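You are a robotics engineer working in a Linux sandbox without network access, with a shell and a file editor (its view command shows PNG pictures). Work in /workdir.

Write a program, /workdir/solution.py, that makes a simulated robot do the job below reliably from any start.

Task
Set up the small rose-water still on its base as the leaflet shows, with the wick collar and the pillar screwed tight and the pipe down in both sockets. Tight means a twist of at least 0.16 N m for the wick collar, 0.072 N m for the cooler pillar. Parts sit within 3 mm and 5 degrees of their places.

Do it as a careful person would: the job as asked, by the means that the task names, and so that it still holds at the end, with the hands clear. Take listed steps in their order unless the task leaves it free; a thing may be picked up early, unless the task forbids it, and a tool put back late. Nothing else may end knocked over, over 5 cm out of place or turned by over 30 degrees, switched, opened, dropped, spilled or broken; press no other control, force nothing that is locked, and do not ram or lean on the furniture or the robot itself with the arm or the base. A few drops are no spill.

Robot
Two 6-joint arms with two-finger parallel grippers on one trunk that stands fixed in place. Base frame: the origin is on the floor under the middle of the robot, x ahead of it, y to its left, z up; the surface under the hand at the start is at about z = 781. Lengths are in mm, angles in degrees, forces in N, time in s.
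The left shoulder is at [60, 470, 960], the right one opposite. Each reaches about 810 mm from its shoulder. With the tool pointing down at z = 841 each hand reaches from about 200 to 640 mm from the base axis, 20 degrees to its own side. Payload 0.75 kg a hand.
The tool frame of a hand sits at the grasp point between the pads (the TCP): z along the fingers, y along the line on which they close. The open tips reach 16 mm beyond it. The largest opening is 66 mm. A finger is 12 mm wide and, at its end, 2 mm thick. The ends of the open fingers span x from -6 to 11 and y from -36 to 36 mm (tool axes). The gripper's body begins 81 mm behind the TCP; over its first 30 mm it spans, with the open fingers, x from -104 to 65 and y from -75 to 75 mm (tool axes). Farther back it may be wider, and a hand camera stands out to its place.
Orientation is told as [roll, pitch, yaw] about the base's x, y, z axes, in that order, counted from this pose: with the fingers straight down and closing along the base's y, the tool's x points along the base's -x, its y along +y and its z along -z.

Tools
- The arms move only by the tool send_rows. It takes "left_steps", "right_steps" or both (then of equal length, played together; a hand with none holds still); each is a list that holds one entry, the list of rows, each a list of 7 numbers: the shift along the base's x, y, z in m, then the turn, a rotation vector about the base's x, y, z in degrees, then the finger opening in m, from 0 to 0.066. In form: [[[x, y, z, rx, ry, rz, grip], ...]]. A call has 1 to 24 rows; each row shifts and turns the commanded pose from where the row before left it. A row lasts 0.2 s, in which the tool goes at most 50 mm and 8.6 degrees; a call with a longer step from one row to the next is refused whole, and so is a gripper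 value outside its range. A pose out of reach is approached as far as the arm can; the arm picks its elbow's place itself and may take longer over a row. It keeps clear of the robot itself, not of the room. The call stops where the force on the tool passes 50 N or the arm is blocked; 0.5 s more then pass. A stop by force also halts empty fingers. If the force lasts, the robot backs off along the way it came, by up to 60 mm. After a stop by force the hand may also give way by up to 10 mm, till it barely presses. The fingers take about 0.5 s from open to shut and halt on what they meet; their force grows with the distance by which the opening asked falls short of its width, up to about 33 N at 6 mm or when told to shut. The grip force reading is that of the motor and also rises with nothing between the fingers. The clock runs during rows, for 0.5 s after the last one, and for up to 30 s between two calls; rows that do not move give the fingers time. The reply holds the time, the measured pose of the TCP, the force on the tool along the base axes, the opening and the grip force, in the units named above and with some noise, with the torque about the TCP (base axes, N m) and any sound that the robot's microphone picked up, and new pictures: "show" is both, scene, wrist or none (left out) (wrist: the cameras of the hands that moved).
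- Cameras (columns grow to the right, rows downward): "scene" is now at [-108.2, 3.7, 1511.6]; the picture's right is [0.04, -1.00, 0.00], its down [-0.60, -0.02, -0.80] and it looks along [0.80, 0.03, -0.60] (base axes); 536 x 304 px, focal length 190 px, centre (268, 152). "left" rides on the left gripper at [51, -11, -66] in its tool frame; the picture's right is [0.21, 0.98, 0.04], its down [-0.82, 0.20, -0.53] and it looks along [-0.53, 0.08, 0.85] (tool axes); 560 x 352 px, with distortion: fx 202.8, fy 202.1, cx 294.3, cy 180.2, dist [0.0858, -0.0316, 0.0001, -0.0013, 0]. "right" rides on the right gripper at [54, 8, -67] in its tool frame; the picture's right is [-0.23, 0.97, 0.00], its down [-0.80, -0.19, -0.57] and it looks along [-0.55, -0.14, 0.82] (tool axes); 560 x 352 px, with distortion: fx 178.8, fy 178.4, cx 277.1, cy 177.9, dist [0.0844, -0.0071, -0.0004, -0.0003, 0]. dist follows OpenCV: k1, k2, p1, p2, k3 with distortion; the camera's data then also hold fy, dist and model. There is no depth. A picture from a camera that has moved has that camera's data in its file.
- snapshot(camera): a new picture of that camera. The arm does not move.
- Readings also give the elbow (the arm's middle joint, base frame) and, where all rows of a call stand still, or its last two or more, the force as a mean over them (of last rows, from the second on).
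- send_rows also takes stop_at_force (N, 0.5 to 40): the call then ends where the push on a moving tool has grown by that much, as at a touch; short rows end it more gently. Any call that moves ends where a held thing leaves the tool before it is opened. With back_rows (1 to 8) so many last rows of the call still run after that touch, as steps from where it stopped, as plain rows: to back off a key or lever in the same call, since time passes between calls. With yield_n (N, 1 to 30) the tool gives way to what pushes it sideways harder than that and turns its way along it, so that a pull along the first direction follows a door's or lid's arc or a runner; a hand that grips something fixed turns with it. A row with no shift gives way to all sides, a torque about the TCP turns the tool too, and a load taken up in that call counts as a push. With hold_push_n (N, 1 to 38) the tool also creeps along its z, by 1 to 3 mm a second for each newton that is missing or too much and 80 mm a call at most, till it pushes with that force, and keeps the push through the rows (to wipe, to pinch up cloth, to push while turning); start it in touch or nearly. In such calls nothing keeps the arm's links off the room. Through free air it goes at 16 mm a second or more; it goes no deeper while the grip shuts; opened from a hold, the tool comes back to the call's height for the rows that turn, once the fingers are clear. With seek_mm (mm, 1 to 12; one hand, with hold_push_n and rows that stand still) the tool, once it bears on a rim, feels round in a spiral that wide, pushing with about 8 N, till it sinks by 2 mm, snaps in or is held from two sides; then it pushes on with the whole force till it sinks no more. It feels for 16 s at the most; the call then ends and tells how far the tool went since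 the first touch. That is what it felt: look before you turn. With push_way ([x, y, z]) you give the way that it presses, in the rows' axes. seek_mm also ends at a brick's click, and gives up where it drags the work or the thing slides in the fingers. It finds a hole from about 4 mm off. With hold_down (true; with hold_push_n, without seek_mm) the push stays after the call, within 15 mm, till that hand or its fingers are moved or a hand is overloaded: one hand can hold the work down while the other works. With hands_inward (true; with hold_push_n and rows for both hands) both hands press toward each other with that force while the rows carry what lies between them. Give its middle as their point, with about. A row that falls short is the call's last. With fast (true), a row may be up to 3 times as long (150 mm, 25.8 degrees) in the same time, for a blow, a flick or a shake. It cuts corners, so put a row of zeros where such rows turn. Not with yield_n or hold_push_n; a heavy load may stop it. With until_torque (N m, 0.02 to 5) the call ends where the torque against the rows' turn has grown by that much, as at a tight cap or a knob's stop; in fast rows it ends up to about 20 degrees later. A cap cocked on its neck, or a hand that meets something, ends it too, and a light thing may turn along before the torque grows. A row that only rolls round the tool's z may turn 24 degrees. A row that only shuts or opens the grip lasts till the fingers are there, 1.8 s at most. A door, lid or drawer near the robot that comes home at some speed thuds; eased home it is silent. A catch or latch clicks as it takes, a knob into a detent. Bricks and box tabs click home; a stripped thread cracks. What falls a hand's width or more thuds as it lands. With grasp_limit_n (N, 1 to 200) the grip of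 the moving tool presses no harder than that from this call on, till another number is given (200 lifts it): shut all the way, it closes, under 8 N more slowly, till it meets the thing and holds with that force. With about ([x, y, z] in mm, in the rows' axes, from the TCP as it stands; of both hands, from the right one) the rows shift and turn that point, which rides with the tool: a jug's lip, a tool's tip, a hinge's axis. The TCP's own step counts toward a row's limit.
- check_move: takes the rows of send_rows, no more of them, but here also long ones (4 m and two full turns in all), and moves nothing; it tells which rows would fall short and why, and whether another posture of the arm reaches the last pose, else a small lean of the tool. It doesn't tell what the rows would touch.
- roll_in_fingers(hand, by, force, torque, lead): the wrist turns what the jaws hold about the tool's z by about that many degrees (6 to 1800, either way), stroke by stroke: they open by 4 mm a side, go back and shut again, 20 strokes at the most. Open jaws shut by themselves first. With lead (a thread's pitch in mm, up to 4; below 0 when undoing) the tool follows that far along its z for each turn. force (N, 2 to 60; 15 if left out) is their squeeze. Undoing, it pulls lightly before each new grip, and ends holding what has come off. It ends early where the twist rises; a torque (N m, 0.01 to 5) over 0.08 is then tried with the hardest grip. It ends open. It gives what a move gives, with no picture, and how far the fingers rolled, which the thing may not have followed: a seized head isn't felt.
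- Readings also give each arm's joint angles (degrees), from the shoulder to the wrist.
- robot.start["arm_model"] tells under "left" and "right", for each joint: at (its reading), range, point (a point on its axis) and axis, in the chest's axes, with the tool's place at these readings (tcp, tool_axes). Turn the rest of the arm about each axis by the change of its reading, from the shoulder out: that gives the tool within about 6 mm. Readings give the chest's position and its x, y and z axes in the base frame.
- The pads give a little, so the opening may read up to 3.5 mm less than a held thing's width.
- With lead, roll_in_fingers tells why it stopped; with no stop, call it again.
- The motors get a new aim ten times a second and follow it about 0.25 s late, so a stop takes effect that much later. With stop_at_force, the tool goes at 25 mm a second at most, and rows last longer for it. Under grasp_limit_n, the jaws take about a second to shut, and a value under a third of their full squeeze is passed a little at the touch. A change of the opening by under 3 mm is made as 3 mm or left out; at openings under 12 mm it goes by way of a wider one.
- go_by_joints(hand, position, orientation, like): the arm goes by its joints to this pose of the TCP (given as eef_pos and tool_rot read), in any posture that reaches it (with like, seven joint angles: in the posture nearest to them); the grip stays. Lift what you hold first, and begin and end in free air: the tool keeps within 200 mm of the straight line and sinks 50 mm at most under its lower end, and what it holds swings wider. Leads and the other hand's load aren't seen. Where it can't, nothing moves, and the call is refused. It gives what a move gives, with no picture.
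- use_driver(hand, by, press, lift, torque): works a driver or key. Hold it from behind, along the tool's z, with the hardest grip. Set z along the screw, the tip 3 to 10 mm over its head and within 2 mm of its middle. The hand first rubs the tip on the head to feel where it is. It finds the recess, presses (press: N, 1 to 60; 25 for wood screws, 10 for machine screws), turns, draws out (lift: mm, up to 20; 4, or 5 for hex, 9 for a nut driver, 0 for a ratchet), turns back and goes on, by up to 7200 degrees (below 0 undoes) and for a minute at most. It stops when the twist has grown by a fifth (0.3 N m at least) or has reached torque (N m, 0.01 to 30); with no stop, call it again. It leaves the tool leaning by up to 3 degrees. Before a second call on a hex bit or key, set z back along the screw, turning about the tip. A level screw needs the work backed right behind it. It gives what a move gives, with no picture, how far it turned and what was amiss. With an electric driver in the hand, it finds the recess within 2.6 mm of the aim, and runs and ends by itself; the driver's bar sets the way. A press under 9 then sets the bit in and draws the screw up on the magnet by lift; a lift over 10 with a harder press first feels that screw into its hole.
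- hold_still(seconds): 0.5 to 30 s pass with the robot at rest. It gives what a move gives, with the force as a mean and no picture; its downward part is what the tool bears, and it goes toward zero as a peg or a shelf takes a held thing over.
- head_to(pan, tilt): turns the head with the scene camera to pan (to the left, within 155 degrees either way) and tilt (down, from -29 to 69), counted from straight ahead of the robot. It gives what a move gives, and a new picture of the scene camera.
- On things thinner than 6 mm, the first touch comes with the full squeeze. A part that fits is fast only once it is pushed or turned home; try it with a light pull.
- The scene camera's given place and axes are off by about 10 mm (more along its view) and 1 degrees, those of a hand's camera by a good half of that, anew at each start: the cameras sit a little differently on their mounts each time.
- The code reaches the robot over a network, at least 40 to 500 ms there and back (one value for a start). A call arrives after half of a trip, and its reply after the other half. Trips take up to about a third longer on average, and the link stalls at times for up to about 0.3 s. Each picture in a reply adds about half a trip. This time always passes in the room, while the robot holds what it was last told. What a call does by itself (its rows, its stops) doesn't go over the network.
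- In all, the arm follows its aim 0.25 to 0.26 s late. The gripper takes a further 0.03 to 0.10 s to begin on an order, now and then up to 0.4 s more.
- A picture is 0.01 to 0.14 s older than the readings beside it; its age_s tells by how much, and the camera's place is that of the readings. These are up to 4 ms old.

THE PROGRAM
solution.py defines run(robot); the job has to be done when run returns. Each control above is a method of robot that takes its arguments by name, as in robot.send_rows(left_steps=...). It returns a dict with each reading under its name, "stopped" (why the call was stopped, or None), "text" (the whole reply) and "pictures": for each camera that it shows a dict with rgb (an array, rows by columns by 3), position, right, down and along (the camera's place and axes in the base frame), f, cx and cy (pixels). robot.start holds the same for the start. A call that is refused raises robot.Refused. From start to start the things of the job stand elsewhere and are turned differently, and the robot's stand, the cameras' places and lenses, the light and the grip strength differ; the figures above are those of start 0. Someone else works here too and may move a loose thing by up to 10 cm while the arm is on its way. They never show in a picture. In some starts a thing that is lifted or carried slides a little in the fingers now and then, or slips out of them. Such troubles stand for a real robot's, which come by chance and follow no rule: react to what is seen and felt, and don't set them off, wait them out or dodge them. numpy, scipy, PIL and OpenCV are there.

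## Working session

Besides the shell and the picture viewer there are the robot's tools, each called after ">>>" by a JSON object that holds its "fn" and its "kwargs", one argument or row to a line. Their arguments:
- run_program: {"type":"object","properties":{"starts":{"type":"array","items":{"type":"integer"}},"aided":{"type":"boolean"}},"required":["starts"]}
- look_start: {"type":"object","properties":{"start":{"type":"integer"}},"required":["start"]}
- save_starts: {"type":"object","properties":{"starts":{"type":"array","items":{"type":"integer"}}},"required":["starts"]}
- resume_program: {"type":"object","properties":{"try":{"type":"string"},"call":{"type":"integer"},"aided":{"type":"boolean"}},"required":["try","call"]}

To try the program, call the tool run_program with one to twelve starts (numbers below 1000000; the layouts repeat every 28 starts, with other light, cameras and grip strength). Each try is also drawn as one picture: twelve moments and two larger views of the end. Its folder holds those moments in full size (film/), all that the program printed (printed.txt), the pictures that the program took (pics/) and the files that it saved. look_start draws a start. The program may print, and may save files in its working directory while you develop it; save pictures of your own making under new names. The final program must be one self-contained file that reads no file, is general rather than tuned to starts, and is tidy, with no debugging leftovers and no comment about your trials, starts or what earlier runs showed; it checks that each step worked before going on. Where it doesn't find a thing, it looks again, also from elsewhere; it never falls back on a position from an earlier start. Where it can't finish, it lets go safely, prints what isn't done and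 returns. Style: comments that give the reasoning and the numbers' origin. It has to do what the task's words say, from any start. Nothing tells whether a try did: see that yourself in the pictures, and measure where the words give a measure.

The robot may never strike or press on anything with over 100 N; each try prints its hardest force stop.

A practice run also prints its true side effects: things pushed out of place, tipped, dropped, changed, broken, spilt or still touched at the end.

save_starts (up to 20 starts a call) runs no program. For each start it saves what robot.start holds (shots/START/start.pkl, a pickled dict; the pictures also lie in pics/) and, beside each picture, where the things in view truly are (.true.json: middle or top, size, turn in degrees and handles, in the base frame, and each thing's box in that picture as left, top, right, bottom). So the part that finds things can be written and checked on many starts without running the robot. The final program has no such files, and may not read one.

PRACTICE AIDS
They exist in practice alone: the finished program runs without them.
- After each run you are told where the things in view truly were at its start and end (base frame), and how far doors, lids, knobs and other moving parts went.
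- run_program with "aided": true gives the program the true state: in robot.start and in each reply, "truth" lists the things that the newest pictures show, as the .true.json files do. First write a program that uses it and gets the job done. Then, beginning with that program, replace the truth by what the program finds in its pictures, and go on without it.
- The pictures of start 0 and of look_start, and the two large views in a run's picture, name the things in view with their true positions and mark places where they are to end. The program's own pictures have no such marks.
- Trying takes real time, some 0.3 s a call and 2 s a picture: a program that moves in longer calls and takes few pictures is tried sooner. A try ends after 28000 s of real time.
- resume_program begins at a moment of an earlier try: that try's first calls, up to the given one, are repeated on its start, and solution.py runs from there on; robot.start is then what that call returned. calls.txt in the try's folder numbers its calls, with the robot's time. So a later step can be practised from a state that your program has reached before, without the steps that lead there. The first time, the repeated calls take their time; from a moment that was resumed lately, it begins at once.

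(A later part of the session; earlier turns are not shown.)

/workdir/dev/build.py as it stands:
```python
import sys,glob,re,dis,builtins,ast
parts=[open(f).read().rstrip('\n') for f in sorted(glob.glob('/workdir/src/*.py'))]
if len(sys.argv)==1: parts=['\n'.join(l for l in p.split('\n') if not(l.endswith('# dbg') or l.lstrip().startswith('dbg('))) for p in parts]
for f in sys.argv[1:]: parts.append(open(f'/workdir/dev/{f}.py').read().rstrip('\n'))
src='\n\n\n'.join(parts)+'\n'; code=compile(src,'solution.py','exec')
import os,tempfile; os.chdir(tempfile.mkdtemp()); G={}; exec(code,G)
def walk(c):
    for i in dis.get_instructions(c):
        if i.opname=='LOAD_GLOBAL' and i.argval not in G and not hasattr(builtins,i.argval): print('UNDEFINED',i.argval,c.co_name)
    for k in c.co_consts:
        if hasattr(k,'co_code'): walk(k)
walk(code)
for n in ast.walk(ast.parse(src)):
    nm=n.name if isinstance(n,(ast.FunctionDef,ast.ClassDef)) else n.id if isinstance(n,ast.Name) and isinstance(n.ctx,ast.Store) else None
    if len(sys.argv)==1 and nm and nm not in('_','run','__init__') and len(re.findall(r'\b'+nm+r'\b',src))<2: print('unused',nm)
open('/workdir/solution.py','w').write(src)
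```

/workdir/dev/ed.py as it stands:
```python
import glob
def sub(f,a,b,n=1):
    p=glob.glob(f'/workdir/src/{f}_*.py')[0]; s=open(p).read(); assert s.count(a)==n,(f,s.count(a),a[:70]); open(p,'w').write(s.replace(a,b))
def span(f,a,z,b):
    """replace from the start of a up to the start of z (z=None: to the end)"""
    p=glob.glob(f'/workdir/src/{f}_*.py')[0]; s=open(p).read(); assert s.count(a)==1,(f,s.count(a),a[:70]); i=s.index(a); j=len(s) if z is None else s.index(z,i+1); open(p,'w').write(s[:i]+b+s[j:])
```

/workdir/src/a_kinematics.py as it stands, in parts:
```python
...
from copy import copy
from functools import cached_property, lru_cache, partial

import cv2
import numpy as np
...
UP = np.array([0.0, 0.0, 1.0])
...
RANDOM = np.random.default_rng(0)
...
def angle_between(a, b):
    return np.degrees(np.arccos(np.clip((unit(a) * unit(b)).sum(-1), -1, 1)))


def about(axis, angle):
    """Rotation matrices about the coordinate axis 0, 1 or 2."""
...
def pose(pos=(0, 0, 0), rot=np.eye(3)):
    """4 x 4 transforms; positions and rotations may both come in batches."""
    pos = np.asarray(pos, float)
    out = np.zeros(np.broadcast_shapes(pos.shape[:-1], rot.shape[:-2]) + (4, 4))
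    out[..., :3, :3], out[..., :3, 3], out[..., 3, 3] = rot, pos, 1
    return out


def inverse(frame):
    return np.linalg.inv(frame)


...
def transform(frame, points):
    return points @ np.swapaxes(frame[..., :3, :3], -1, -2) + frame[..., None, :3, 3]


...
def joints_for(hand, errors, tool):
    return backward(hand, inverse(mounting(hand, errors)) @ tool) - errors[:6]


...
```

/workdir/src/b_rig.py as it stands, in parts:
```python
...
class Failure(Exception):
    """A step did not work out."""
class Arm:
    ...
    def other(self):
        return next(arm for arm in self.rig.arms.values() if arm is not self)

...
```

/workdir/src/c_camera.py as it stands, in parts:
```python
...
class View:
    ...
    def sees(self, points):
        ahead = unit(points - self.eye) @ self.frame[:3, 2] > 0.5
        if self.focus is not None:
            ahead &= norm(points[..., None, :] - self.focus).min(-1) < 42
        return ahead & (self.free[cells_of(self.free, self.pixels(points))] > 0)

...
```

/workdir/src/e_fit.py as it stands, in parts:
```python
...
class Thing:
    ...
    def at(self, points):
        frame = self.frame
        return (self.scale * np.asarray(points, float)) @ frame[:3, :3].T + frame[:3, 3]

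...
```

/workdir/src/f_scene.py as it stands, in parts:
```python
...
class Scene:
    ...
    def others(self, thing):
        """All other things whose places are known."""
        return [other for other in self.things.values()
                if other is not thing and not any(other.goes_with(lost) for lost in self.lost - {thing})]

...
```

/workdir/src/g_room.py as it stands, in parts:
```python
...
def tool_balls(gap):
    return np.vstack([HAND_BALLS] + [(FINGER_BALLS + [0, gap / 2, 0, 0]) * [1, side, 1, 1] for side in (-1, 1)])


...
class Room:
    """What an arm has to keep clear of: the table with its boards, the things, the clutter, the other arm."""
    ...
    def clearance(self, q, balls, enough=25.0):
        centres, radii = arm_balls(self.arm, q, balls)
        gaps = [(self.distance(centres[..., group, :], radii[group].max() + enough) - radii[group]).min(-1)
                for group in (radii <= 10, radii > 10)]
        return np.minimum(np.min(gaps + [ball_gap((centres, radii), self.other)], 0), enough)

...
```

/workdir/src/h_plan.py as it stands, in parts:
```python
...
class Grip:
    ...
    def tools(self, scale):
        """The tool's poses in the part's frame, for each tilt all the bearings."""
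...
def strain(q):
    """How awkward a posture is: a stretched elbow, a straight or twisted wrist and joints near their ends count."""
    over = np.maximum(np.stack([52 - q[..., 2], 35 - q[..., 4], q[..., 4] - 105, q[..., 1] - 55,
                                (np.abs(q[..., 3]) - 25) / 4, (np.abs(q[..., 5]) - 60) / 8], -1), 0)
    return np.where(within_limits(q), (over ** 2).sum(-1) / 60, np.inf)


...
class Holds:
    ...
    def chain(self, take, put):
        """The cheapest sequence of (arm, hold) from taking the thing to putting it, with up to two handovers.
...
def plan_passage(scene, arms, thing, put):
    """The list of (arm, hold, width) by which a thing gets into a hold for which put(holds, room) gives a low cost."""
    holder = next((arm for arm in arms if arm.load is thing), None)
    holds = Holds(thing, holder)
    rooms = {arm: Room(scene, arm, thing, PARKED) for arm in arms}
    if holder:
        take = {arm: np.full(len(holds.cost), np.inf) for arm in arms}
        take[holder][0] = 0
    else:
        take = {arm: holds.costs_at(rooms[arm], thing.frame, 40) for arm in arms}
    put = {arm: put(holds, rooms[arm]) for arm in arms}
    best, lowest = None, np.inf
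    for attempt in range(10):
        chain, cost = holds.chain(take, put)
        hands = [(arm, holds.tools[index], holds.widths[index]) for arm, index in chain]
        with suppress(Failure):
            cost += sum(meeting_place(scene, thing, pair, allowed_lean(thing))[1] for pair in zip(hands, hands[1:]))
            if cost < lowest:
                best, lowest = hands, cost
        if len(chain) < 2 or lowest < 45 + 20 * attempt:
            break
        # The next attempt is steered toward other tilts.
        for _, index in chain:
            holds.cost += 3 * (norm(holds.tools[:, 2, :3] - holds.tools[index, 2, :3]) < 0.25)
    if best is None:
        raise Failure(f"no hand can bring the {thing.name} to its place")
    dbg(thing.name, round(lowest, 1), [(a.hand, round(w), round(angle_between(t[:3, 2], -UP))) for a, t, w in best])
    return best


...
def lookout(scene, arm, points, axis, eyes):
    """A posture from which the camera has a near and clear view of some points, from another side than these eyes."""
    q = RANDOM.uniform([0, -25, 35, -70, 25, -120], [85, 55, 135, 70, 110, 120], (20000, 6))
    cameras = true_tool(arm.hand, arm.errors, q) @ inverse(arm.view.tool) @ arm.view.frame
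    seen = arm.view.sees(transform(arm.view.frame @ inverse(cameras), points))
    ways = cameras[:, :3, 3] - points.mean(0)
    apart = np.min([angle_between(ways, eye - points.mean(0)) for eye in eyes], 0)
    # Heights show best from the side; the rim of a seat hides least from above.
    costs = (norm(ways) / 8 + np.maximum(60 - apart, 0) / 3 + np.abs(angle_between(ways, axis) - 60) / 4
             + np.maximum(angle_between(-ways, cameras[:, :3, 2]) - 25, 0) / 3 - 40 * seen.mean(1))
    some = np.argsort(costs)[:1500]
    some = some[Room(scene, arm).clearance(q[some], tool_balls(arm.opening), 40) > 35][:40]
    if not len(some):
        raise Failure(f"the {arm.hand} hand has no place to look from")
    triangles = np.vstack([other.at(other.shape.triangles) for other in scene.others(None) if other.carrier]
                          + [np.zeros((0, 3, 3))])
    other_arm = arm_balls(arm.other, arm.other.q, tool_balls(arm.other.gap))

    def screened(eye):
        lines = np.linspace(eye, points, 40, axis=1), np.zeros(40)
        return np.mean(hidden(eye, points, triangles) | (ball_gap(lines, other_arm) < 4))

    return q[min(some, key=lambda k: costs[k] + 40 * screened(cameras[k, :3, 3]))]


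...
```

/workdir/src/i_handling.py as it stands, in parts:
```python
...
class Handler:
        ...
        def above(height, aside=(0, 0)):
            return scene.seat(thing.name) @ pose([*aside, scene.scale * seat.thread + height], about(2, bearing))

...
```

```bash
cd /workdir/dev; python3 - <<'E'
from ed import *
span('h','''    q = RANDOM.uniform([0, -25, 35''','''    if not len(some):
        raise Failure(f"the {arm.hand} hand has no''','''    count, middle = 25000, points.mean(0)
    # Heights show best from the side; the rim of a seat hides least from above.
    bearings, slopes, rolls, distances, squints = RANDOM.uniform([0, 25, 0, 110, -15], [360, 95, 360, 330, 30], (count, 5)).T
    cameras = (pose(middle, about(2, bearings) @ about(1, 180 + slopes) @ about(2, rolls))
               @ pose(-np.outer(distances, UP), about(0, -squints)))
    q, ways = arm.joints_for(cameras @ inverse(arm.view.frame) @ arm.view.tool), cameras[:, :3, 3] - middle
    seen = arm.view.sees(transform(arm.view.frame @ inverse(cameras), points))
    apart = np.min([angle_between(ways, eye - middle) for eye in eyes], 0)
    costs = (distances / 10 + np.maximum(70 - apart, 0) / 2.5 + np.abs(angle_between(ways, axis) - 62) / 4
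             - 40 * seen.mean(1) + strain(q) / 4)
    some = np.argsort(costs)[:min(1200, np.isfinite(costs).sum())]
    some = some[Room(scene, arm).clearance(q[some], tool_balls(arm.opening), 40) > 35][:60]
''')
E
cd ..; python3 dev/build.py rec; (python3 dev/mock.py 16 > /tmp/o1.txt 2>&1 & python3 dev/mock.py 20 > /tmp/o2.txt 2>&1; wait); cat /tmp/o1.txt /tmp/o2.txt; grep -h -E "spot|FAIL|verify|route" /tmp/mock_16.txt /tmp/mock_20.txt | cut -c1-50
```

```text
## 16
Starting over with the drum: the left hand has no place to look from.
Starting over with the drum: the left hand has no place to look from.
Starting over with the drum: the left hand has no place to look from.
The still is set up.
   1575 sim s 160 s 438 MB; not home: []
## 20
The still is set up.
   1220 sim s 134 s 485 MB; not home: []
   verify burner 0.87 861 [0.1 0.  0.1]
   verify collar 0.84 454 [0.  5.7 0.1]
   verify collar 0.8 502 [0.  0.  0.1]
   verify burner 0.79 1019 [ 0. -0.  0.]
   verify ring 0.88 1409 [0.1 0.  0. ]
   verify pot 0.81 1687 [0.1 0.  0. ]
   verify basket 0.89 386 [ 0. -0.  0.]
   verify head 0.76 1029 [ 0.  -0.1  0.1]
   spot [168, 292] 82.0 turn [-0.1 -0.   0. ] shif
   verify pillar 0.88 482 [0.2 4.3 0. ]
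   verify pillar 0.75 1022 [0.  0.  0.1]
   verify bottle 0.84 819 [0.  0.1 0.1]
   verify funnel 0.77 1214 [ 0.  -0.   0.1]
FAIL drum the left hand has no place to look from 
FAIL drum the left hand has no place to look from 
FAIL drum the left hand has no place to look from 
   spot [252, 207] 70.0 turn [-0.  0.  0.] shift [
   verify drum 0.8 2306 [0.1 0.  0. ]
   spot [119, 168] 74.0 turn [-0.1 -0.  -0.1] shif
   verify pipe 0.77 982 [0.1 0.1 0. ]
   verify burner 0.82 1028 [ 0. -0.  0.]
   verify collar 0.8 604 [0.  5.6 0.1]
   verify collar 0.81 554 [0.1 0.  0.1]
   verify burner 0.82 907 [ 0.1 -0.   0. ]
   verify ring 0.9 1375 [ 0. -0.  0.]
   verify pot 0.82 2076 [1.3 0.  0.2]
   verify basket 0.87 574 [0.2 0.1 0.1]
   verify head 0.82 1182 [ 0.3 -0.1  0.1]
   spot [268, 202] 77.0 turn [ 0.1 -0.1  0. ] shif
   verify pillar 0.82 830 [0.4 3.8 0.1]
   verify pillar 0.78 902 [ 0.2 -0.3  0.1]
   verify bottle 0.77 979 [0.  0.  0.1]
   verify funnel 0.8 874 [ 0.1 -0.   0.1]
   spot [205, 231] 57.0 turn [-0. -0.  0.] shift [
   verify drum 0.79 1984 [ 0.2 -0.2  0.2]
   spot [137, 203] 71.0 turn [0.  0.2 0. ] shift [
   verify pipe 0.82 1053 [ 0.1 -0.1  0.2]
```

```bash
cd /workdir/dev; python3 - <<'E'
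from ed import *
span('h','''    some = np.argsort(costs)[:min(1200''','''    triangles = np.vstack([other.at(other.shape.triangles) for other in scene.others(None) if''','''    room, order = Room(scene, arm), np.argsort(costs)[:np.isfinite(costs).sum()]
    batches = (batch[room.clearance(q[batch], tool_balls(arm.opening), 40) > 35] for batch in np.array_split(order, 12))
    some = list(islice(chain.from_iterable(batches), 250))
    if not some:
        raise Failure(f"the {arm.hand} hand has no place to look from")
''')
sub('a','from functools import cached_property, lru_cache, partial\n','from functools import cached_property, lru_cache, partial\nfrom itertools import chain, islice\n')
sub('h','''        chain, cost = holds.chain(take, put)
        hands = [(arm, holds.tools[index], holds.widths[index]) for arm, index in chain]''','''        links, cost = holds.chain(take, put)
        hands = [(arm, holds.tools[index], holds.widths[index]) for arm, index in links]''')
sub('h','if len(chain) < 2','if len(links) < 2')
sub('h','for _, index in chain:','for _, index in links:')
E
cd ..; python3 dev/build.py rec; (python3 dev/mock.py 16 > /tmp/o1.txt 2>&1 & python3 dev/mock.py 21 > /tmp/o2.txt 2>&1; wait); cat /tmp/o1.txt /tmp/o2.txt; grep -h -E "spot|FAIL|route" /tmp/mock_16.txt /tmp/mock_21.txt | cut -c1-50
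```

```text
## 16
The still is set up.
   1305 sim s 96 s 465 MB; not home: []
## 21
The still is set up.
   1275 sim s 107 s 471 MB; not home: []
   spot [168, 292] 82.0 turn [-0.1 -0.   0. ] shif
   spot [276, 289] 27.0 turn [ 0.  -0.   0.2] shif
   spot [165, 217] 71.0 turn [-0.  0.  0.] shift [
   spot [227, 306] 73.0 turn [ 0.1 -0.   0. ] shif
   spot [229, 241] 32.0 turn [-0.  -0.   0.1] shif
   spot [115, 195] 94.0 turn [-0.  0.  0.] shift [
```

>>> {"fn": "run_program", "kwargs": {
  "starts": [14,16,17,20,5,6,11,12,15,21],
  "aided": true
}}

```text
start 14: the program ran to its end; ended at 1715 s after 1155 calls; force stops 0; side effects: none; picture: runs/041_start14/film.png
truly, at the start (base frame, mm): still base middle [509.0, 107.0, 803.0], turned -80.0 degrees; spirit burner middle [396.0, 338.0, 828.0], turned 137.0 degrees; stove ring middle [380.0, 511.0, 844.0], turned -14.0 degrees; still pot middle [523.0, 488.0, 851.0], turned 46.0 degrees; petal basket middle [465.0, 332.0, 839.0], turned 106.0 degrees; onion head middle [545.0, 375.0, 849.0], turned 79.0 degrees; receiver bottle middle [383.0, -286.0, 845.0], turned -4.0 degrees; drip funnel middle [328.0, -161.0, 807.0], turned -13.0 degrees; cooler drum middle [503.0, -155.0, 839.0], turned -92.0 degrees; swan neck pipe middle [605.0, -215.0, 832.0], turned -92.0 degrees; wick collar middle [408.0, -203.0, 821.0], turned 167.0 degrees; cooler pillar middle [532.0, -284.0, 870.0], turned 175.0 degrees; still cooler board middle [497.0, -212.0, 811.0], turned -92.0 degrees; still pot board middle [475.0, 433.0, 799.0], turned -86.0 degrees
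truly, at the end (base frame, mm): still base middle [499.0, 83.0, 803.0], turned -80.0 degrees; stove ring middle [488.0, 152.0, 840.0], turned 61.0 degrees; still pot middle [488.0, 152.0, 908.0], turned -27.0 degrees; onion head middle [488.0, 153.0, 980.0], turned 35.0 degrees; receiver bottle middle [516.0, -5.0, 835.0], turned 81.0 degrees; drip funnel middle [515.0, -5.0, 876.0], turned 14.0 degrees; cooler drum middle [533.0, -1.0, 950.0], turned -82.0 degrees; swan neck pipe middle [500.0, 74.0, 1017.0], turned -81.0 degrees; cooler pillar middle [569.0, 4.0, 886.0], turned -58.0 degrees; still pot board middle [475.0, 433.0, 799.0], turned -86.0 degrees
truly, parts that move: kitchen scale tare button slides from 0 (shut) to 2 (open) mm: -0 at the start, -0 to -0 on the way, -0 at the end
Starting over with the pot: the pot has slipped out of the fingers.
The still is set up.

start 16: the program ran to its end; ended at 2633 s after 1499 calls; force stops 0; side effects: rs pipe was dropped, not set down; picture: runs/041_start16/film.png
truly, at the start (base frame, mm): still base middle [547.0, 23.0, 804.0], turned -91.0 degrees; spirit burner middle [687.0, -174.0, 826.0], turned -172.0 degrees; stove ring middle [685.0, -337.0, 843.0], turned -41.0 degrees; still pot middle [530.0, -377.0, 851.0], turned 49.0 degrees; petal basket middle [598.0, -202.0, 838.0], turned 115.0 degrees; onion head middle [514.0, -237.0, 849.0], turned -56.0 degrees; receiver bottle middle [525.0, 495.0, 847.0], turned -178.0 degrees; drip funnel middle [411.0, -262.0, 807.0], turned -79.0 degrees; cooler drum middle [521.0, 349.0, 841.0], turned 122.0 degrees; swan neck pipe middle [393.0, 329.0, 828.0], turned 119.0 degrees; wick collar middle [587.0, 439.0, 822.0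], turned -4.0 degrees; cooler pillar middle [417.0, 436.0, 873.0], turned 172.0 degrees; still cooler board middle [491.0, 399.0, 812.0], turned 125.0 degrees
truly, at the end (base frame, mm): still base middle [549.0, 21.0, 804.0], turned -90.0 degrees; spirit burner middle [549.0, 94.0, 818.0], turned -171.0 degrees; stove ring middle [549.0, 95.0, 842.0], turned -39.0 degrees; still pot middle [549.0, 96.0, 912.0], turned 72.0 degrees; petal basket middle [549.0, 96.0, 939.0], turned 76.0 degrees; onion head middle [448.0, 141.0, 825.0], turned -75.0 degrees; receiver bottle middle [548.0, -72.0, 837.0], turned -95.0 degrees; drip funnel middle [548.0, -72.0, 880.0], turned -110.0 degrees; cooler drum middle [567.0, -75.0, 956.0], turned -86.0 degrees; swan neck pipe middle [478.0, 10.0, 809.0], turned -177.0 degrees; wick collar middle [549.0, 94.0, 840.0], turned 27.0 degrees; cooler pillar middle [605.0, -72.0, 889.0], turned -136.0 degrees; still cooler board middle [491.0, 399.0, 812.0], turned 125.0 degrees; small green t-shirt middle [318.0, 735.0, 822.0], its own corners (two of the hem, then the upper outer ends) [[308.0, 684.0, 795.0], [300.0, 749.0, 794.0], [282.0, 815.0, 794.0], [368.0, 678.0, 794.0]], the middle of its top edge [322.0, 791.0, 815.0], 20% lying open; small wicker basket middle [313.0, 732.0, 825.0], turned -79.0 degrees; saffron mortar middle [549.0, 697.0, 821.0], turned -79.0 degrees
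truly, parts that move: kitchen scale tare button slides from 0 (shut) to 2 (open) mm: -0 at the start, -0 to -0 on the way, -0 at the end; pepper mill crank turns from 0 (shut) to 360 (open) degrees: 0 at the start, 0 to 0 on the way, 0 at the end
Starting over with the pot: stopped in row 5 (left hand): the arm was blocked; the commanded pose is now the measured one.
Starting over with the pipe: the pipe does not go into its seat.
Starting over with the pipe: something was heard to fall.
Starting over with the head: the head is nowhere to be seen.
Starting over with the basket: the basket is nowhere to be seen.
Starting over with the basket: the basket is nowhere to be seen.
Starting over with the basket: the basket is nowhere to be seen.
Starting over with the basket: the basket is nowhere to be seen.
Starting over with the basket: the basket is nowhere to be seen.
Stopped: the basket is nowhere to be seen. Not done: seat the basket, seat the head, seat the pipe.

start 17: the program ran to its end; ended at 1759 s after 1175 calls; force stops 0; side effects: none; picture: runs/041_start17/film.png
truly, at the start (base frame, mm): still base middle [471.0, -28.0, 805.0], turned -85.0 degrees; spirit burner middle [476.0, -267.0, 831.0], turned -99.0 degrees; stove ring middle [517.0, -420.0, 847.0], turned 136.0 degrees; still pot middle [342.0, -382.0, 855.0], turned 71.0 degrees; petal basket middle [540.0, -264.0, 842.0], turned 103.0 degrees; onion head middle [369.0, -278.0, 853.0], turned 15.0 degrees; receiver bottle middle [623.0, 367.0, 848.0], turned -38.0 degrees; drip funnel middle [712.0, 256.0, 802.0], turned -40.0 degrees; cooler drum middle [510.0, 237.0, 843.0], turned 77.0 degrees; swan neck pipe middle [413.0, 314.0, 835.0], turned 80.0 degrees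; cooler pillar middle [499.0, 374.0, 875.0], turned 14.0 degrees; small green t-shirt middle [493.0, 708.0, 823.0], its own corners (two of the hem, then the upper outer ends) [[469.0, 662.0, 796.0], [480.0, 727.0, 796.0], [481.0, 795.0, 796.0], [525.0, 639.0, 796.0]], the middle of its top edge [513.0, 761.0, 816.0], 20% lying open; small wicker basket middle [488.0, 707.0, 826.0], turned -95.0 degrees; still pot board middle [446.0, -349.0, 800.0], turned 85.0 degrees
truly, at the end (base frame, mm): still base middle [471.0, -31.0, 805.0], turned -86.0 degrees; spirit burner middle [465.0, 43.0, 819.0], turned -25.0 degrees; stove ring middle [465.0, 43.0, 844.0], turned -108.0 degrees; still pot middle [464.0, 44.0, 914.0], turned 7.0 degrees; onion head middle [463.0, 43.0, 989.0], turned 124.0 degrees; receiver bottle middle [478.0, -125.0, 839.0], turned 51.0 degrees; drip funnel middle [479.0, -124.0, 881.0], turned -22.0 degrees; cooler drum middle [497.0, -122.0, 958.0], turned -86.0 degrees; swan neck pipe middle [469.0, -40.0, 1028.0], turned -85.0 degrees; cooler pillar middle [535.0, -120.0, 891.0], turned 177.0 degrees; still pot board middle [446.0, -349.0, 800.0], turned 85.0 degrees; still cooler board middle [526.0, 294.0, 813.0], turned 80.0 degrees; small green t-shirt middle [493.0, 708.0, 823.0], its own corners (two of the hem, then the upper outer ends) [[469.0, 662.0, 796.0], [480.0, 727.0, 796.0], [481.0, 795.0, 796.0], [525.0, 639.0, 796.0]], the middle of its top edge [513.0, 761.0, 816.0], 20% lying open; small wicker basket middle [488.0, 707.0, 826.0], turned -95.0 degrees
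truly, parts that move: kitchen scale tare button slides from 0 (shut) to 2 (open) mm: -0 at the start, -0 to -0 on the way, -0 at the end
Starting over with the collar: the bottle seems to have moved.
The still is set up.

start 20: the program ran to its end; ended at 1377 s after 963 calls; force stops 0; side effects: none; picture: runs/041_start20/film.png
truly, at the start (base frame, mm): still base middle [553.0, 84.0, 802.0], turned -69.0 degrees; spirit burner middle [479.0, 341.0, 826.0], turned -106.0 degrees; stove ring middle [345.0, 431.0, 842.0], turned -58.0 degrees; still pot middle [488.0, 501.0, 850.0], turned 31.0 degrees; petal basket middle [405.0, 280.0, 837.0], turned 121.0 degrees; onion head middle [544.0, 391.0, 848.0], turned 34.0 degrees; receiver bottle middle [528.0, -344.0, 843.0], turned -114.0 degrees; drip funnel middle [510.0, -221.0, 811.0], turned -78.0 degrees; cooler drum middle [613.0, -210.0, 838.0], turned -81.0 degrees; swan neck pipe middle [726.0, -250.0, 830.0], turned -81.0 degrees; wick collar middle [494.0, -294.0, 819.0], turned 63.0 degrees; cooler pillar middle [666.0, -331.0, 869.0], turned 62.0 degrees; still pot board middle [462.0, 409.0, 797.0], turned -61.0 degrees; still cooler board middle [618.0, -267.0, 809.0], turned -81.0 degrees
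truly, at the end (base frame, mm): still base middle [536.0, 55.0, 802.0], turned -79.0 degrees; stove ring middle [522.0, 125.0, 839.0], turned -113.0 degrees; still pot middle [523.0, 126.0, 907.0], turned 19.0 degrees; onion head middle [522.0, 126.0, 979.0], turned 49.0 degrees; receiver bottle middle [553.0, -33.0, 834.0], turned -107.0 degrees; drip funnel middle [553.0, -33.0, 875.0], turned -106.0 degrees; cooler drum middle [571.0, -29.0, 949.0], turned -80.0 degrees; swan neck pipe middle [536.0, 46.0, 1017.0], turned -80.0 degrees; cooler pillar middle [607.0, -23.0, 884.0], turned -158.0 degrees; still pot board middle [462.0, 409.0, 797.0], turned -61.0 degrees; small green t-shirt middle [320.0, 776.0, 820.0], its own corners (two of the hem, then the upper outer ends) [[312.0, 724.0, 793.0], [302.0, 789.0, 793.0], [280.0, 854.0, 793.0], [372.0, 721.0, 793.0]], the middle of its top edge [322.0, 833.0, 813.0], 20% lying open; small wicker basket middle [315.0, 773.0, 823.0], turned -77.0 degrees
truly, parts that move: kitchen scale tare button slides from 0 (shut) to 2 (open) mm: -0 at the start, -0 to -0 on the way, -0 at the end
The still is set up.

start 5: the program ran to its end; ended at 1508 s after 1034 calls; force stops 0; side effects: none; picture: runs/041_start5/film.png
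truly, at the start (base frame, mm): still base middle [547.0, 42.0, 795.0], turned -99.0 degrees; spirit burner middle [342.0, 310.0, 820.0], turned 140.0 degrees; stove ring middle [359.0, 478.0, 837.0], turned -167.0 degrees; still pot middle [542.0, 445.0, 845.0], turned -93.0 degrees; petal basket middle [459.0, 298.0, 832.0], turned 125.0 degrees; onion head middle [561.0, 308.0, 843.0], turned 43.0 degrees; receiver bottle middle [484.0, -381.0, 838.0], turned -144.0 degrees; drip funnel middle [370.0, -247.0, 791.0], turned -37.0 degrees; cooler drum middle [548.0, -234.0, 832.0], turned -84.0 degrees; swan neck pipe middle [664.0, -283.0, 824.0], turned -84.0 degrees; wick collar middle [431.0, -335.0, 813.0], turned 160.0 degrees; cooler pillar middle [597.0, -365.0, 865.0], turned -54.0 degrees; still pot board middle [470.0, 403.0, 789.0], turned -91.0 degrees; still cooler board middle [550.0, -294.0, 803.0], turned -84.0 degrees
truly, at the end (base frame, mm): still base middle [542.0, 37.0, 795.0], turned -101.0 degrees; stove ring middle [557.0, 111.0, 833.0], turned 74.0 degrees; still pot middle [558.0, 112.0, 905.0], turned -93.0 degrees; onion head middle [557.0, 113.0, 981.0], turned 59.0 degrees; receiver bottle middle [523.0, -56.0, 828.0], turned -140.0 degrees; drip funnel middle [523.0, -57.0, 872.0], turned 161.0 degrees; cooler drum middle [542.0, -58.0, 949.0], turned -103.0 degrees; swan neck pipe middle [539.0, 30.0, 1021.0], turned -102.0 degrees; cooler pillar middle [580.0, -67.0, 882.0], turned -143.0 degrees; still pot board middle [470.0, 403.0, 789.0], turned -91.0 degrees; small green t-shirt middle [383.0, 751.0, 812.0], its own corners (two of the hem, then the upper outer ends) [[368.0, 701.0, 785.0], [367.0, 766.0, 785.0],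 [354.0, 833.0, 785.0], [427.0, 690.0, 785.0]], the middle of its top edge [392.0, 807.0, 805.0], 20% lying open; still cooler board middle [550.0, -294.0, 803.0], turned -84.0 degrees; small wicker basket middle [378.0, 749.0, 815.0], turned -84.0 degrees; saffron mortar middle [598.0, 625.0, 812.0], turned -28.0 degrees
truly, parts that move: kitchen scale tare button slides from 0 (shut) to 2 (open) mm: -0 at the start, -0 to -0 on the way, -0 at the end
The still is set up.

start 6: the program ran to its end; ended at 1359 s after 918 calls; force stops 0; side effects: none; picture: runs/041_start6/film.png
truly, at the start (base frame, mm): still base middle [566.0, -28.0, 790.0], turned -103.0 degrees; spirit burner middle [508.0, 302.0, 813.0], turned -50.0 degrees; stove ring middle [646.0, 446.0, 829.0], turned -171.0 degrees; still pot middle [488.0, 430.0, 836.0], turned 29.0 degrees; petal basket middle [571.0, 302.0, 824.0], turned -148.0 degrees; onion head middle [677.0, 305.0, 834.0], turned -71.0 degrees; receiver bottle middle [424.0, -401.0, 831.0], turned 71.0 degrees; drip funnel middle [356.0, -292.0, 787.0], turned 41.0 degrees; cooler drum middle [540.0, -272.0, 825.0], turned -98.0 degrees; swan neck pipe middle [632.0, -342.0, 818.0], turned -98.0 degrees; wick collar middle [446.0, -319.0, 807.0], turned -108.0 degrees; cooler pillar middle [554.0, -400.0, 856.0], turned 57.0 degrees; still cooler board middle [527.0, -327.0, 797.0], turned -98.0 degrees
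truly, at the end (base frame, mm): still base middle [565.0, -30.0, 790.0], turned -103.0 degrees; spirit burner middle [581.0, 37.0, 803.0], turned -103.0 degrees; stove ring middle [580.0, 37.0, 826.0], turned 87.0 degrees; still pot middle [580.0, 38.0, 893.0], turned -103.0 degrees; onion head middle [580.0, 38.0, 963.0], turned -149.0 degrees; receiver bottle middle [546.0, -115.0, 821.0], turned 158.0 degrees; drip funnel middle [546.0, -115.0, 862.0], turned 158.0 degrees; cooler drum middle [563.0, -118.0, 933.0], turned -105.0 degrees; swan neck pipe middle [562.0, -38.0, 1000.0], turned -104.0 degrees; wick collar middle [581.0, 37.0, 824.0], turned 134.0 degrees; cooler pillar middle [597.0, -128.0, 871.0], turned 174.0 degrees; still cooler board middle [527.0, -327.0, 797.0], turned -98.0 degrees; still pot board middle [594.0, 374.0, 785.0], turned -86.0 degrees; small green t-shirt middle [489.0, 736.0, 809.0], its own corners (two of the hem, then the upper outer ends) [[468.0, 688.0, 782.0], [474.0, 753.0, 781.0], [469.0, 821.0, 781.0], [525.0, 670.0, 781.0]], the middle of its top edge [504.0, 790.0, 802.0], 20% lying open; small wicker basket middle [483.0, 734.0, 812.0], turned -91.0 degrees
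truly, parts that move: kitchen scale tare button slides from 0 (shut) to 2 (open) mm: -0 at the start, -0 to -0 on the way, -0 at the end
The still is set up.

start 11: the program ran to its end; ended at 1622 s after 1124 calls; force stops 0; side effects: none; picture: runs/041_start11/film.png
truly, at the start (base frame, mm): still base middle [464.0, 2.0, 791.0], turned -65.0 degrees; spirit burner middle [459.0, 249.0, 815.0], turned -44.0 degrees; stove ring middle [383.0, 369.0, 831.0], turned 117.0 degrees; still pot middle [499.0, 391.0, 839.0], turned 132.0 degrees; petal basket middle [368.0, 279.0, 827.0], turned -8.0 degrees; onion head middle [552.0, 300.0, 837.0], turned 108.0 degrees; receiver bottle middle [363.0, -365.0, 833.0], turned 60.0 degrees; drip funnel middle [348.0, -247.0, 800.0], turned -99.0 degrees; cooler drum middle [452.0, -255.0, 827.0], turned -92.0 degrees; swan neck pipe middle [556.0, -315.0, 819.0], turned -92.0 degrees; wick collar middle [330.0, -324.0, 808.0], turned 59.0 degrees; cooler pillar middle [482.0, -384.0, 858.0], turned -9.0 degrees; still cooler board middle [446.0, -312.0, 798.0], turned -92.0 degrees; still pot board middle [454.0, 345.0, 786.0], turned -81.0 degrees; leaflet middle [771.0, -277.0, 907.0], turned -87.0 degrees
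truly, at the end (base frame, mm): still base middle [462.0, 2.0, 791.0], turned -64.0 degrees; stove ring middle [432.0, 66.0, 828.0], turned 6.0 degrees; still pot middle [433.0, 67.0, 897.0], turned 78.0 degrees; onion head middle [434.0, 68.0, 969.0], turned 49.0 degrees; receiver bottle middle [502.0, -79.0, 823.0], turned 84.0 degrees; drip funnel middle [503.0, -79.0, 865.0], turned -60.0 degrees; cooler drum middle [518.0, -71.0, 939.0], turned -64.0 degrees; swan neck pipe middle [466.0, -6.0, 1007.0], turned -66.0 degrees; cooler pillar middle [552.0, -55.0, 874.0], turned -75.0 degrees; still pot board middle [454.0, 345.0, 786.0], turned -81.0 degrees; still cooler board middle [446.0, -312.0, 798.0], turned -92.0 degrees; small green t-shirt middle [337.0, 743.0, 809.0], its own corners (two of the hem, then the upper outer ends) [[320.0, 694.0, 782.0], [321.0, 760.0, 782.0], [312.0, 827.0, 782.0], [379.0, 680.0, 782.0]], the middle of its top edge [349.0, 799.0, 802.0], 20% lying open; small wicker basket middle [332.0, 741.0, 812.0], turned -87.0 degrees; saffron mortar middle [561.0, 674.0, 809.0], turned -87.0 degrees
truly, parts that move: kitchen scale tare button slides from 0 (shut) to 2 (open) mm: -0 at the start, -0 to -0 on the way, -0 at the end
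The still is set up.

start 12: the program ran to its end; ended at 1589 s after 1012 calls; force stops 0; side effects: none; picture: runs/041_start12/film.png
truly, at the start (base frame, mm): still base middle [581.0, -40.0, 800.0], turned -82.0 degrees; spirit burner middle [570.0, 215.0, 822.0], turned -29.0 degrees; stove ring middle [530.0, 371.0, 839.0], turned -90.0 degrees; still pot middle [713.0, 320.0, 847.0], turned -146.0 degrees; petal basket middle [469.0, 248.0, 834.0], turned 121.0 degrees; onion head middle [662.0, 218.0, 845.0], turned 28.0 degrees; receiver bottle middle [351.0, -403.0, 843.0], turned -104.0 degrees; drip funnel middle [337.0, -272.0, 803.0], turned -106.0 degrees; cooler drum middle [508.0, -315.0, 838.0], turned -117.0 degrees; swan neck pipe middle [579.0, -418.0, 830.0], turned -117.0 degrees; wick collar middle [358.0, -331.0, 818.0], turned -18.0 degrees; cooler pillar middle [479.0, -451.0, 870.0], turned -58.0 degrees; small green t-shirt middle [619.0, 673.0, 817.0], its own corners (two of the hem, then the upper outer ends) [[590.0, 630.0, 790.0], [608.0, 693.0, 790.0], [616.0, 761.0, 790.0], [643.0, 602.0, 790.0]], the middle of its top edge [644.0, 724.0, 810.0], 20% lying open; small wicker basket middle [614.0, 673.0, 820.0], turned -101.0 degrees; still cooler board middle [477.0, -366.0, 808.0], turned -117.0 degrees
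truly, at the end (base frame, mm): still base middle [584.0, -46.0, 800.0], turned -81.0 degrees; spirit burner middle [572.0, 28.0, 814.0], turned -69.0 degrees; stove ring middle [572.0, 28.0, 839.0], turned 127.0 degrees; still pot middle [572.0, 29.0, 910.0], turned -135.0 degrees; onion head middle [572.0, 29.0, 986.0], turned -23.0 degrees; receiver bottle middle [599.0, -138.0, 834.0], turned -89.0 degrees; drip funnel middle [599.0, -138.0, 877.0], turned -158.0 degrees; cooler drum middle [617.0, -135.0, 954.0], turned -83.0 degrees; swan neck pipe middle [583.0, -54.0, 1026.0], turned -82.0 degrees; wick collar middle [572.0, 28.0, 836.0], turned 30.0 degrees; cooler pillar middle [655.0, -130.0, 887.0], turned 62.0 degrees; still cooler board middle [477.0, -366.0, 808.0], turned -117.0 degrees
truly, parts that move: kitchen scale tare button slides from 0 (shut) to 2 (open) mm: -0 at the start, -0 to -0 on the way, -0 at the end
Starting over with the burner: the burner is not where it was.
Starting over with the collar: the basket seems to have moved.
The still is set up.

start 15: the program ran to its end; ended at 1708 s after 974 calls; force stops 0; side effects: none; picture: runs/041_start15/film.png
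truly, at the start (base frame, mm): still base middle [534.0, -13.0, 789.0], turned -83.0 degrees; spirit burner middle [438.0, 240.0, 811.0], turned 82.0 degrees; stove ring middle [339.0, 357.0, 828.0], turned -35.0 degrees; still pot middle [515.0, 392.0, 836.0], turned -67.0 degrees; petal basket middle [362.0, 211.0, 823.0], turned 153.0 degrees; onion head middle [571.0, 236.0, 834.0], turned 47.0 degrees; receiver bottle middle [377.0, -404.0, 832.0], turned 87.0 degrees; drip funnel middle [320.0, -273.0, 786.0], turned 77.0 degrees; cooler drum middle [505.0, -276.0, 826.0], turned -97.0 degrees; swan neck pipe middle [606.0, -349.0, 818.0], turned -97.0 degrees; wick collar middle [394.0, -306.0, 807.0], turned -130.0 degrees; cooler pillar middle [523.0, -414.0, 859.0], turned -7.0 degrees; still cooler board middle [493.0, -335.0, 797.0], turned -97.0 degrees; still pot board middle [454.0, 306.0, 782.0], turned -83.0 degrees
truly, at the end (base frame, mm): still base middle [533.0, -16.0, 789.0], turned -84.0 degrees; spirit burner middle [526.0, 59.0, 803.0], turned 16.0 degrees; stove ring middle [526.0, 58.0, 827.0], turned 15.0 degrees; still pot middle [526.0, 58.0, 899.0], turned -61.0 degrees; onion head middle [526.0, 58.0, 974.0], turned 56.0 degrees; receiver bottle middle [544.0, -111.0, 822.0], turned -164.0 degrees; drip funnel middle [544.0, -110.0, 866.0], turned -28.0 degrees; cooler drum middle [562.0, -108.0, 943.0], turned -85.0 degrees; swan neck pipe middle [533.0, -26.0, 1014.0], turned -85.0 degrees; wick collar middle [526.0, 59.0, 825.0], turned 154.0 degrees; cooler pillar middle [600.0, -104.0, 875.0], turned 129.0 degrees; still pot board middle [454.0, 306.0, 782.0], turned -83.0 degrees; still cooler board middle [493.0, -335.0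, 797.0], turned -97.0 degrees; small green t-shirt middle [341.0, 712.0, 807.0], its own corners (two of the hem, then the upper outer ends) [[326.0, 663.0, 779.0], [325.0, 728.0, 779.0], [313.0, 796.0, 779.0], [385.0, 651.0, 779.0]], the middle of its top edge [351.0, 768.0, 800.0], 20% lying open; saffron mortar middle [539.0, 609.0, 806.0], turned -71.0 degrees; small wicker basket middle [336.0, 710.0, 809.0], turned -85.0 degrees
truly, parts that move: kitchen scale tare button slides from 0 (shut) to 2 (open) mm: -0 at the start, -0 to -0 on the way, -0 at the end
Starting over with the basket: the basket is not where it was.
The still is set up.

start 21: the program ran to its end; ended at 1929 s after 1353 calls; force stops 0; side effects: none; picture: runs/041_start21/film.png
truly, at the start (base frame, mm): still base middle [478.0, -86.0, 797.0], turned -81.0 degrees; spirit burner middle [435.0, -415.0, 820.0], turned -94.0 degrees; stove ring middle [555.0, -490.0, 837.0], turned 172.0 degrees; still pot middle [529.0, -363.0, 845.0], turned -33.0 degrees; petal basket middle [409.0, -347.0, 832.0], turned 36.0 degrees; onion head middle [449.0, -493.0, 843.0], turned -149.0 degrees; receiver bottle middle [492.0, 304.0, 841.0], turned -35.0 degrees; drip funnel middle [329.0, -385.0, 800.0], turned 158.0 degrees; cooler drum middle [435.0, 154.0, 835.0], turned 98.0 degrees; swan neck pipe middle [317.0, 198.0, 827.0], turned 98.0 degrees; wick collar middle [534.0, 246.0, 815.0], turned 8.0 degrees; cooler pillar middle [381.0, 282.0, 868.0], turned -67.0 degrees; still cooler board middle [431.0, 213.0, 805.0], turned 98.0 degrees; still pot board middle [493.0, -422.0, 791.0], turned -179.0 degrees
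truly, at the end (base frame, mm): still base middle [480.0, -88.0, 797.0], turned -81.0 degrees; stove ring middle [467.0, -15.0, 836.0], turned -109.0 degrees; still pot middle [466.0, -15.0, 908.0], turned 25.0 degrees; onion head middle [465.0, -15.0, 984.0], turned -60.0 degrees; receiver bottle middle [496.0, -182.0, 831.0], turned -6.0 degrees; drip funnel middle [497.0, -182.0, 874.0], turned 173.0 degrees; cooler drum middle [515.0, -178.0, 952.0], turned -81.0 degrees; swan neck pipe middle [479.0, -98.0, 1024.0], turned -81.0 degrees; cooler pillar middle [553.0, -172.0, 884.0], turned 80.0 degrees; small green t-shirt middle [348.0, 639.0, 815.0], its own corners (two of the hem, then the upper outer ends) [[331.0, 590.0, 787.0], [332.0, 656.0, 787.0], [321.0, 723.0, 787.0], [390.0, 577.0, 787.0]], the middle of its top edge [358.0, 695.0, 808.0], 20% lying open; small wicker basket middle [342.0, 637.0, 817.0], turned -86.0 degrees; still pot board middle [493.0, -422.0, 791.0], turned -179.0 degrees; saffron mortar middle [563.0, 512.0, 814.0], turned -106.0 degrees; still cooler board middle [431.0, 214.0, 805.0], turned 98.0 degrees
truly, parts that move: kitchen scale tare button slides from 0 (shut) to 2 (open) mm: -0 at the start, -0 to -0 on the way, -0 at the end
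Starting over with the pipe: something was heard to fall.
The still is set up.
```

```bash
cd /workdir; mkdir -p old/src7; cp src/* old/src7/; python3 dev/summ.py 041 16 21; wc -l src/*
```

```text
041_start16 end@1498 2603.2 
  [tighten collar@118] strokes 1126:0.55 1145:0.36 1165:0.55 sq34 n50; 
  [seat ring@289] 2 descents; 
  [seat pot@350] FAIL stall; FAIL pot stopped in row 5 (left hand): the arm was blocked; the commanded pose is now the measured one 396; 
  [seat basket@449] verify basket 0.35 479 [ 0.5 -0.4 0.7]; 
  [tighten pillar@568] strokes 1620:0.09 1640:0.23 1660:0.35 sq30 n83; 
  [seat drum@888] 16 descents; 
  [seat pipe@974] inhand pipe 0.37 288 [ 0.2 -0.1 0.5 -0.2 0.3 -0.3]; inhand pipe 0.59 283 [-5.6 -1.4 2.3 1.7 0.6 -0.4]; inhand pipe 0.51 258 [ 0.2 -1.4 -6.2 2.4 -0. -0.5]; inhand pipe 0.33 246 [-0.3 -0.1 -1.3 0.6 -0.1 0.3]; FAIL pipe the pipe does not go into its seat 1103; 12 descents; 
  [seat pipe@1129] inhand pipe 0.15 262 [ 0.9 -0.1 0.3 -0.4 1.1 -0.3]; inhand pipe 0.15 262 [ 0.9 -0.1 0.3 -0.4 1.1 -0.3]; check base 0.37 823 [ 0.2 0.4 0.3 -0. 0. -0.2]; SOUND 1172 thud, thud; FAIL pipe something was heard to fall 1172; 3 descents; 
  [recover pipe@1172] review head 0.29 2514 [ 1. 0.8 -0.7 0.8 -0.6 -0. ]; review pipe 0.17 2231 [ 1.6 -0.4 -0.5 -0.5 -0.2 0.4]; 
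  [seat head@1222] FAIL head the head is nowhere to be seen 1222; 
  [seat basket@1268] FAIL basket the basket is nowhere to be seen 1268; 
  [seat basket@1314] FAIL basket the basket is nowhere to be seen 1314; 
  [seat basket@1360] FAIL basket the basket is nowhere to be seen 1360; 
  [seat basket@1406] FAIL basket the basket is nowhere to be seen 1406; 
  [seat basket@1452] FAIL basket the basket is nowhere to be seen 1452; 
  [seat basket@1498] FAIL basket the basket is nowhere to be seen 1498; 
  [end@1498] FINAL head [ -46.8 -101. -161.2] yaw 15 tilt 100; FINAL drum [ 3.6 -1. 0.2] yaw 4 tilt 2; FINAL pipe [ 1.4 -71. -217.2] yaw -87 tilt 75;
041_start21 end@1352 1928.6 
  [tighten collar@118] strokes 1360:0.21 1380:0.52 1400:0.19 sq42 n60; 
  [tighten pillar@522] strokes 1620:0.26 1640:0.19 1660:0.18 sq178 n83; 
  [seat bottle@929] 2 descents; 
  [seat drum@1031] approach [ 1.4 -1.5 0.6 0.2 0.2 -0.3] [5.7, -6.3, 9.5]; 16 descents; 
  [seat pipe@1120] inhand pipe 0.09 204 [-0.2 0. -0.1 0. 0.1 0. ]; inhand pipe 0.09 204 [-0.2 0. -0.1 0. 0.1 0. ]; check pipe 0.38 456 [ 2.6 4.6 8.1 2.6 2.6 -1.5]; check pipe 0.36 479 [-0.4 0.6 1.7 1.1 -0.9 0.4]; inhand pipe 0.28 245 [0.7 0.1 0.1 0. 0.3 0. ]; inhand pipe 0.28 245 [0.7 0.1 0.1 0. 0.3 0. ]; inhand pipe 0.49 283 [ -6.5 3.2 0.5 -2.4 -10. 2. ]; SOUND 1192 thud; FAIL pipe something was heard to fall 1192; 10 descents; 
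  [recover pipe@1192] review pipe 0.22 1902 [-1. 1.8 0.7 1.2 0.6 -0.3]; 
  [seat pipe@1240] approach [ 1.4 1.3 2.2 0.3 -0.3 -0.1] [0.1, 1.9, 6.1]; route 0.08 [4. 4.]; 16 descents; 
  [end@1352] FINAL head [ 0.6 -3.4 0.3] yaw 21 tilt 0; FINAL pipe [-0.1 -2.6 -0.7] yaw 0 tilt 2;
   159 src/a_kinematics.py
   187 src/b_rig.py
   217 src/c_camera.py
   145 src/d_shapes.py
   188 src/e_fit.py
   263 src/f_scene.py
   121 src/g_room.py
   337 src/h_plan.py
   350 src/i_handling.py
   269 src/j_job.py
  2236 total
```

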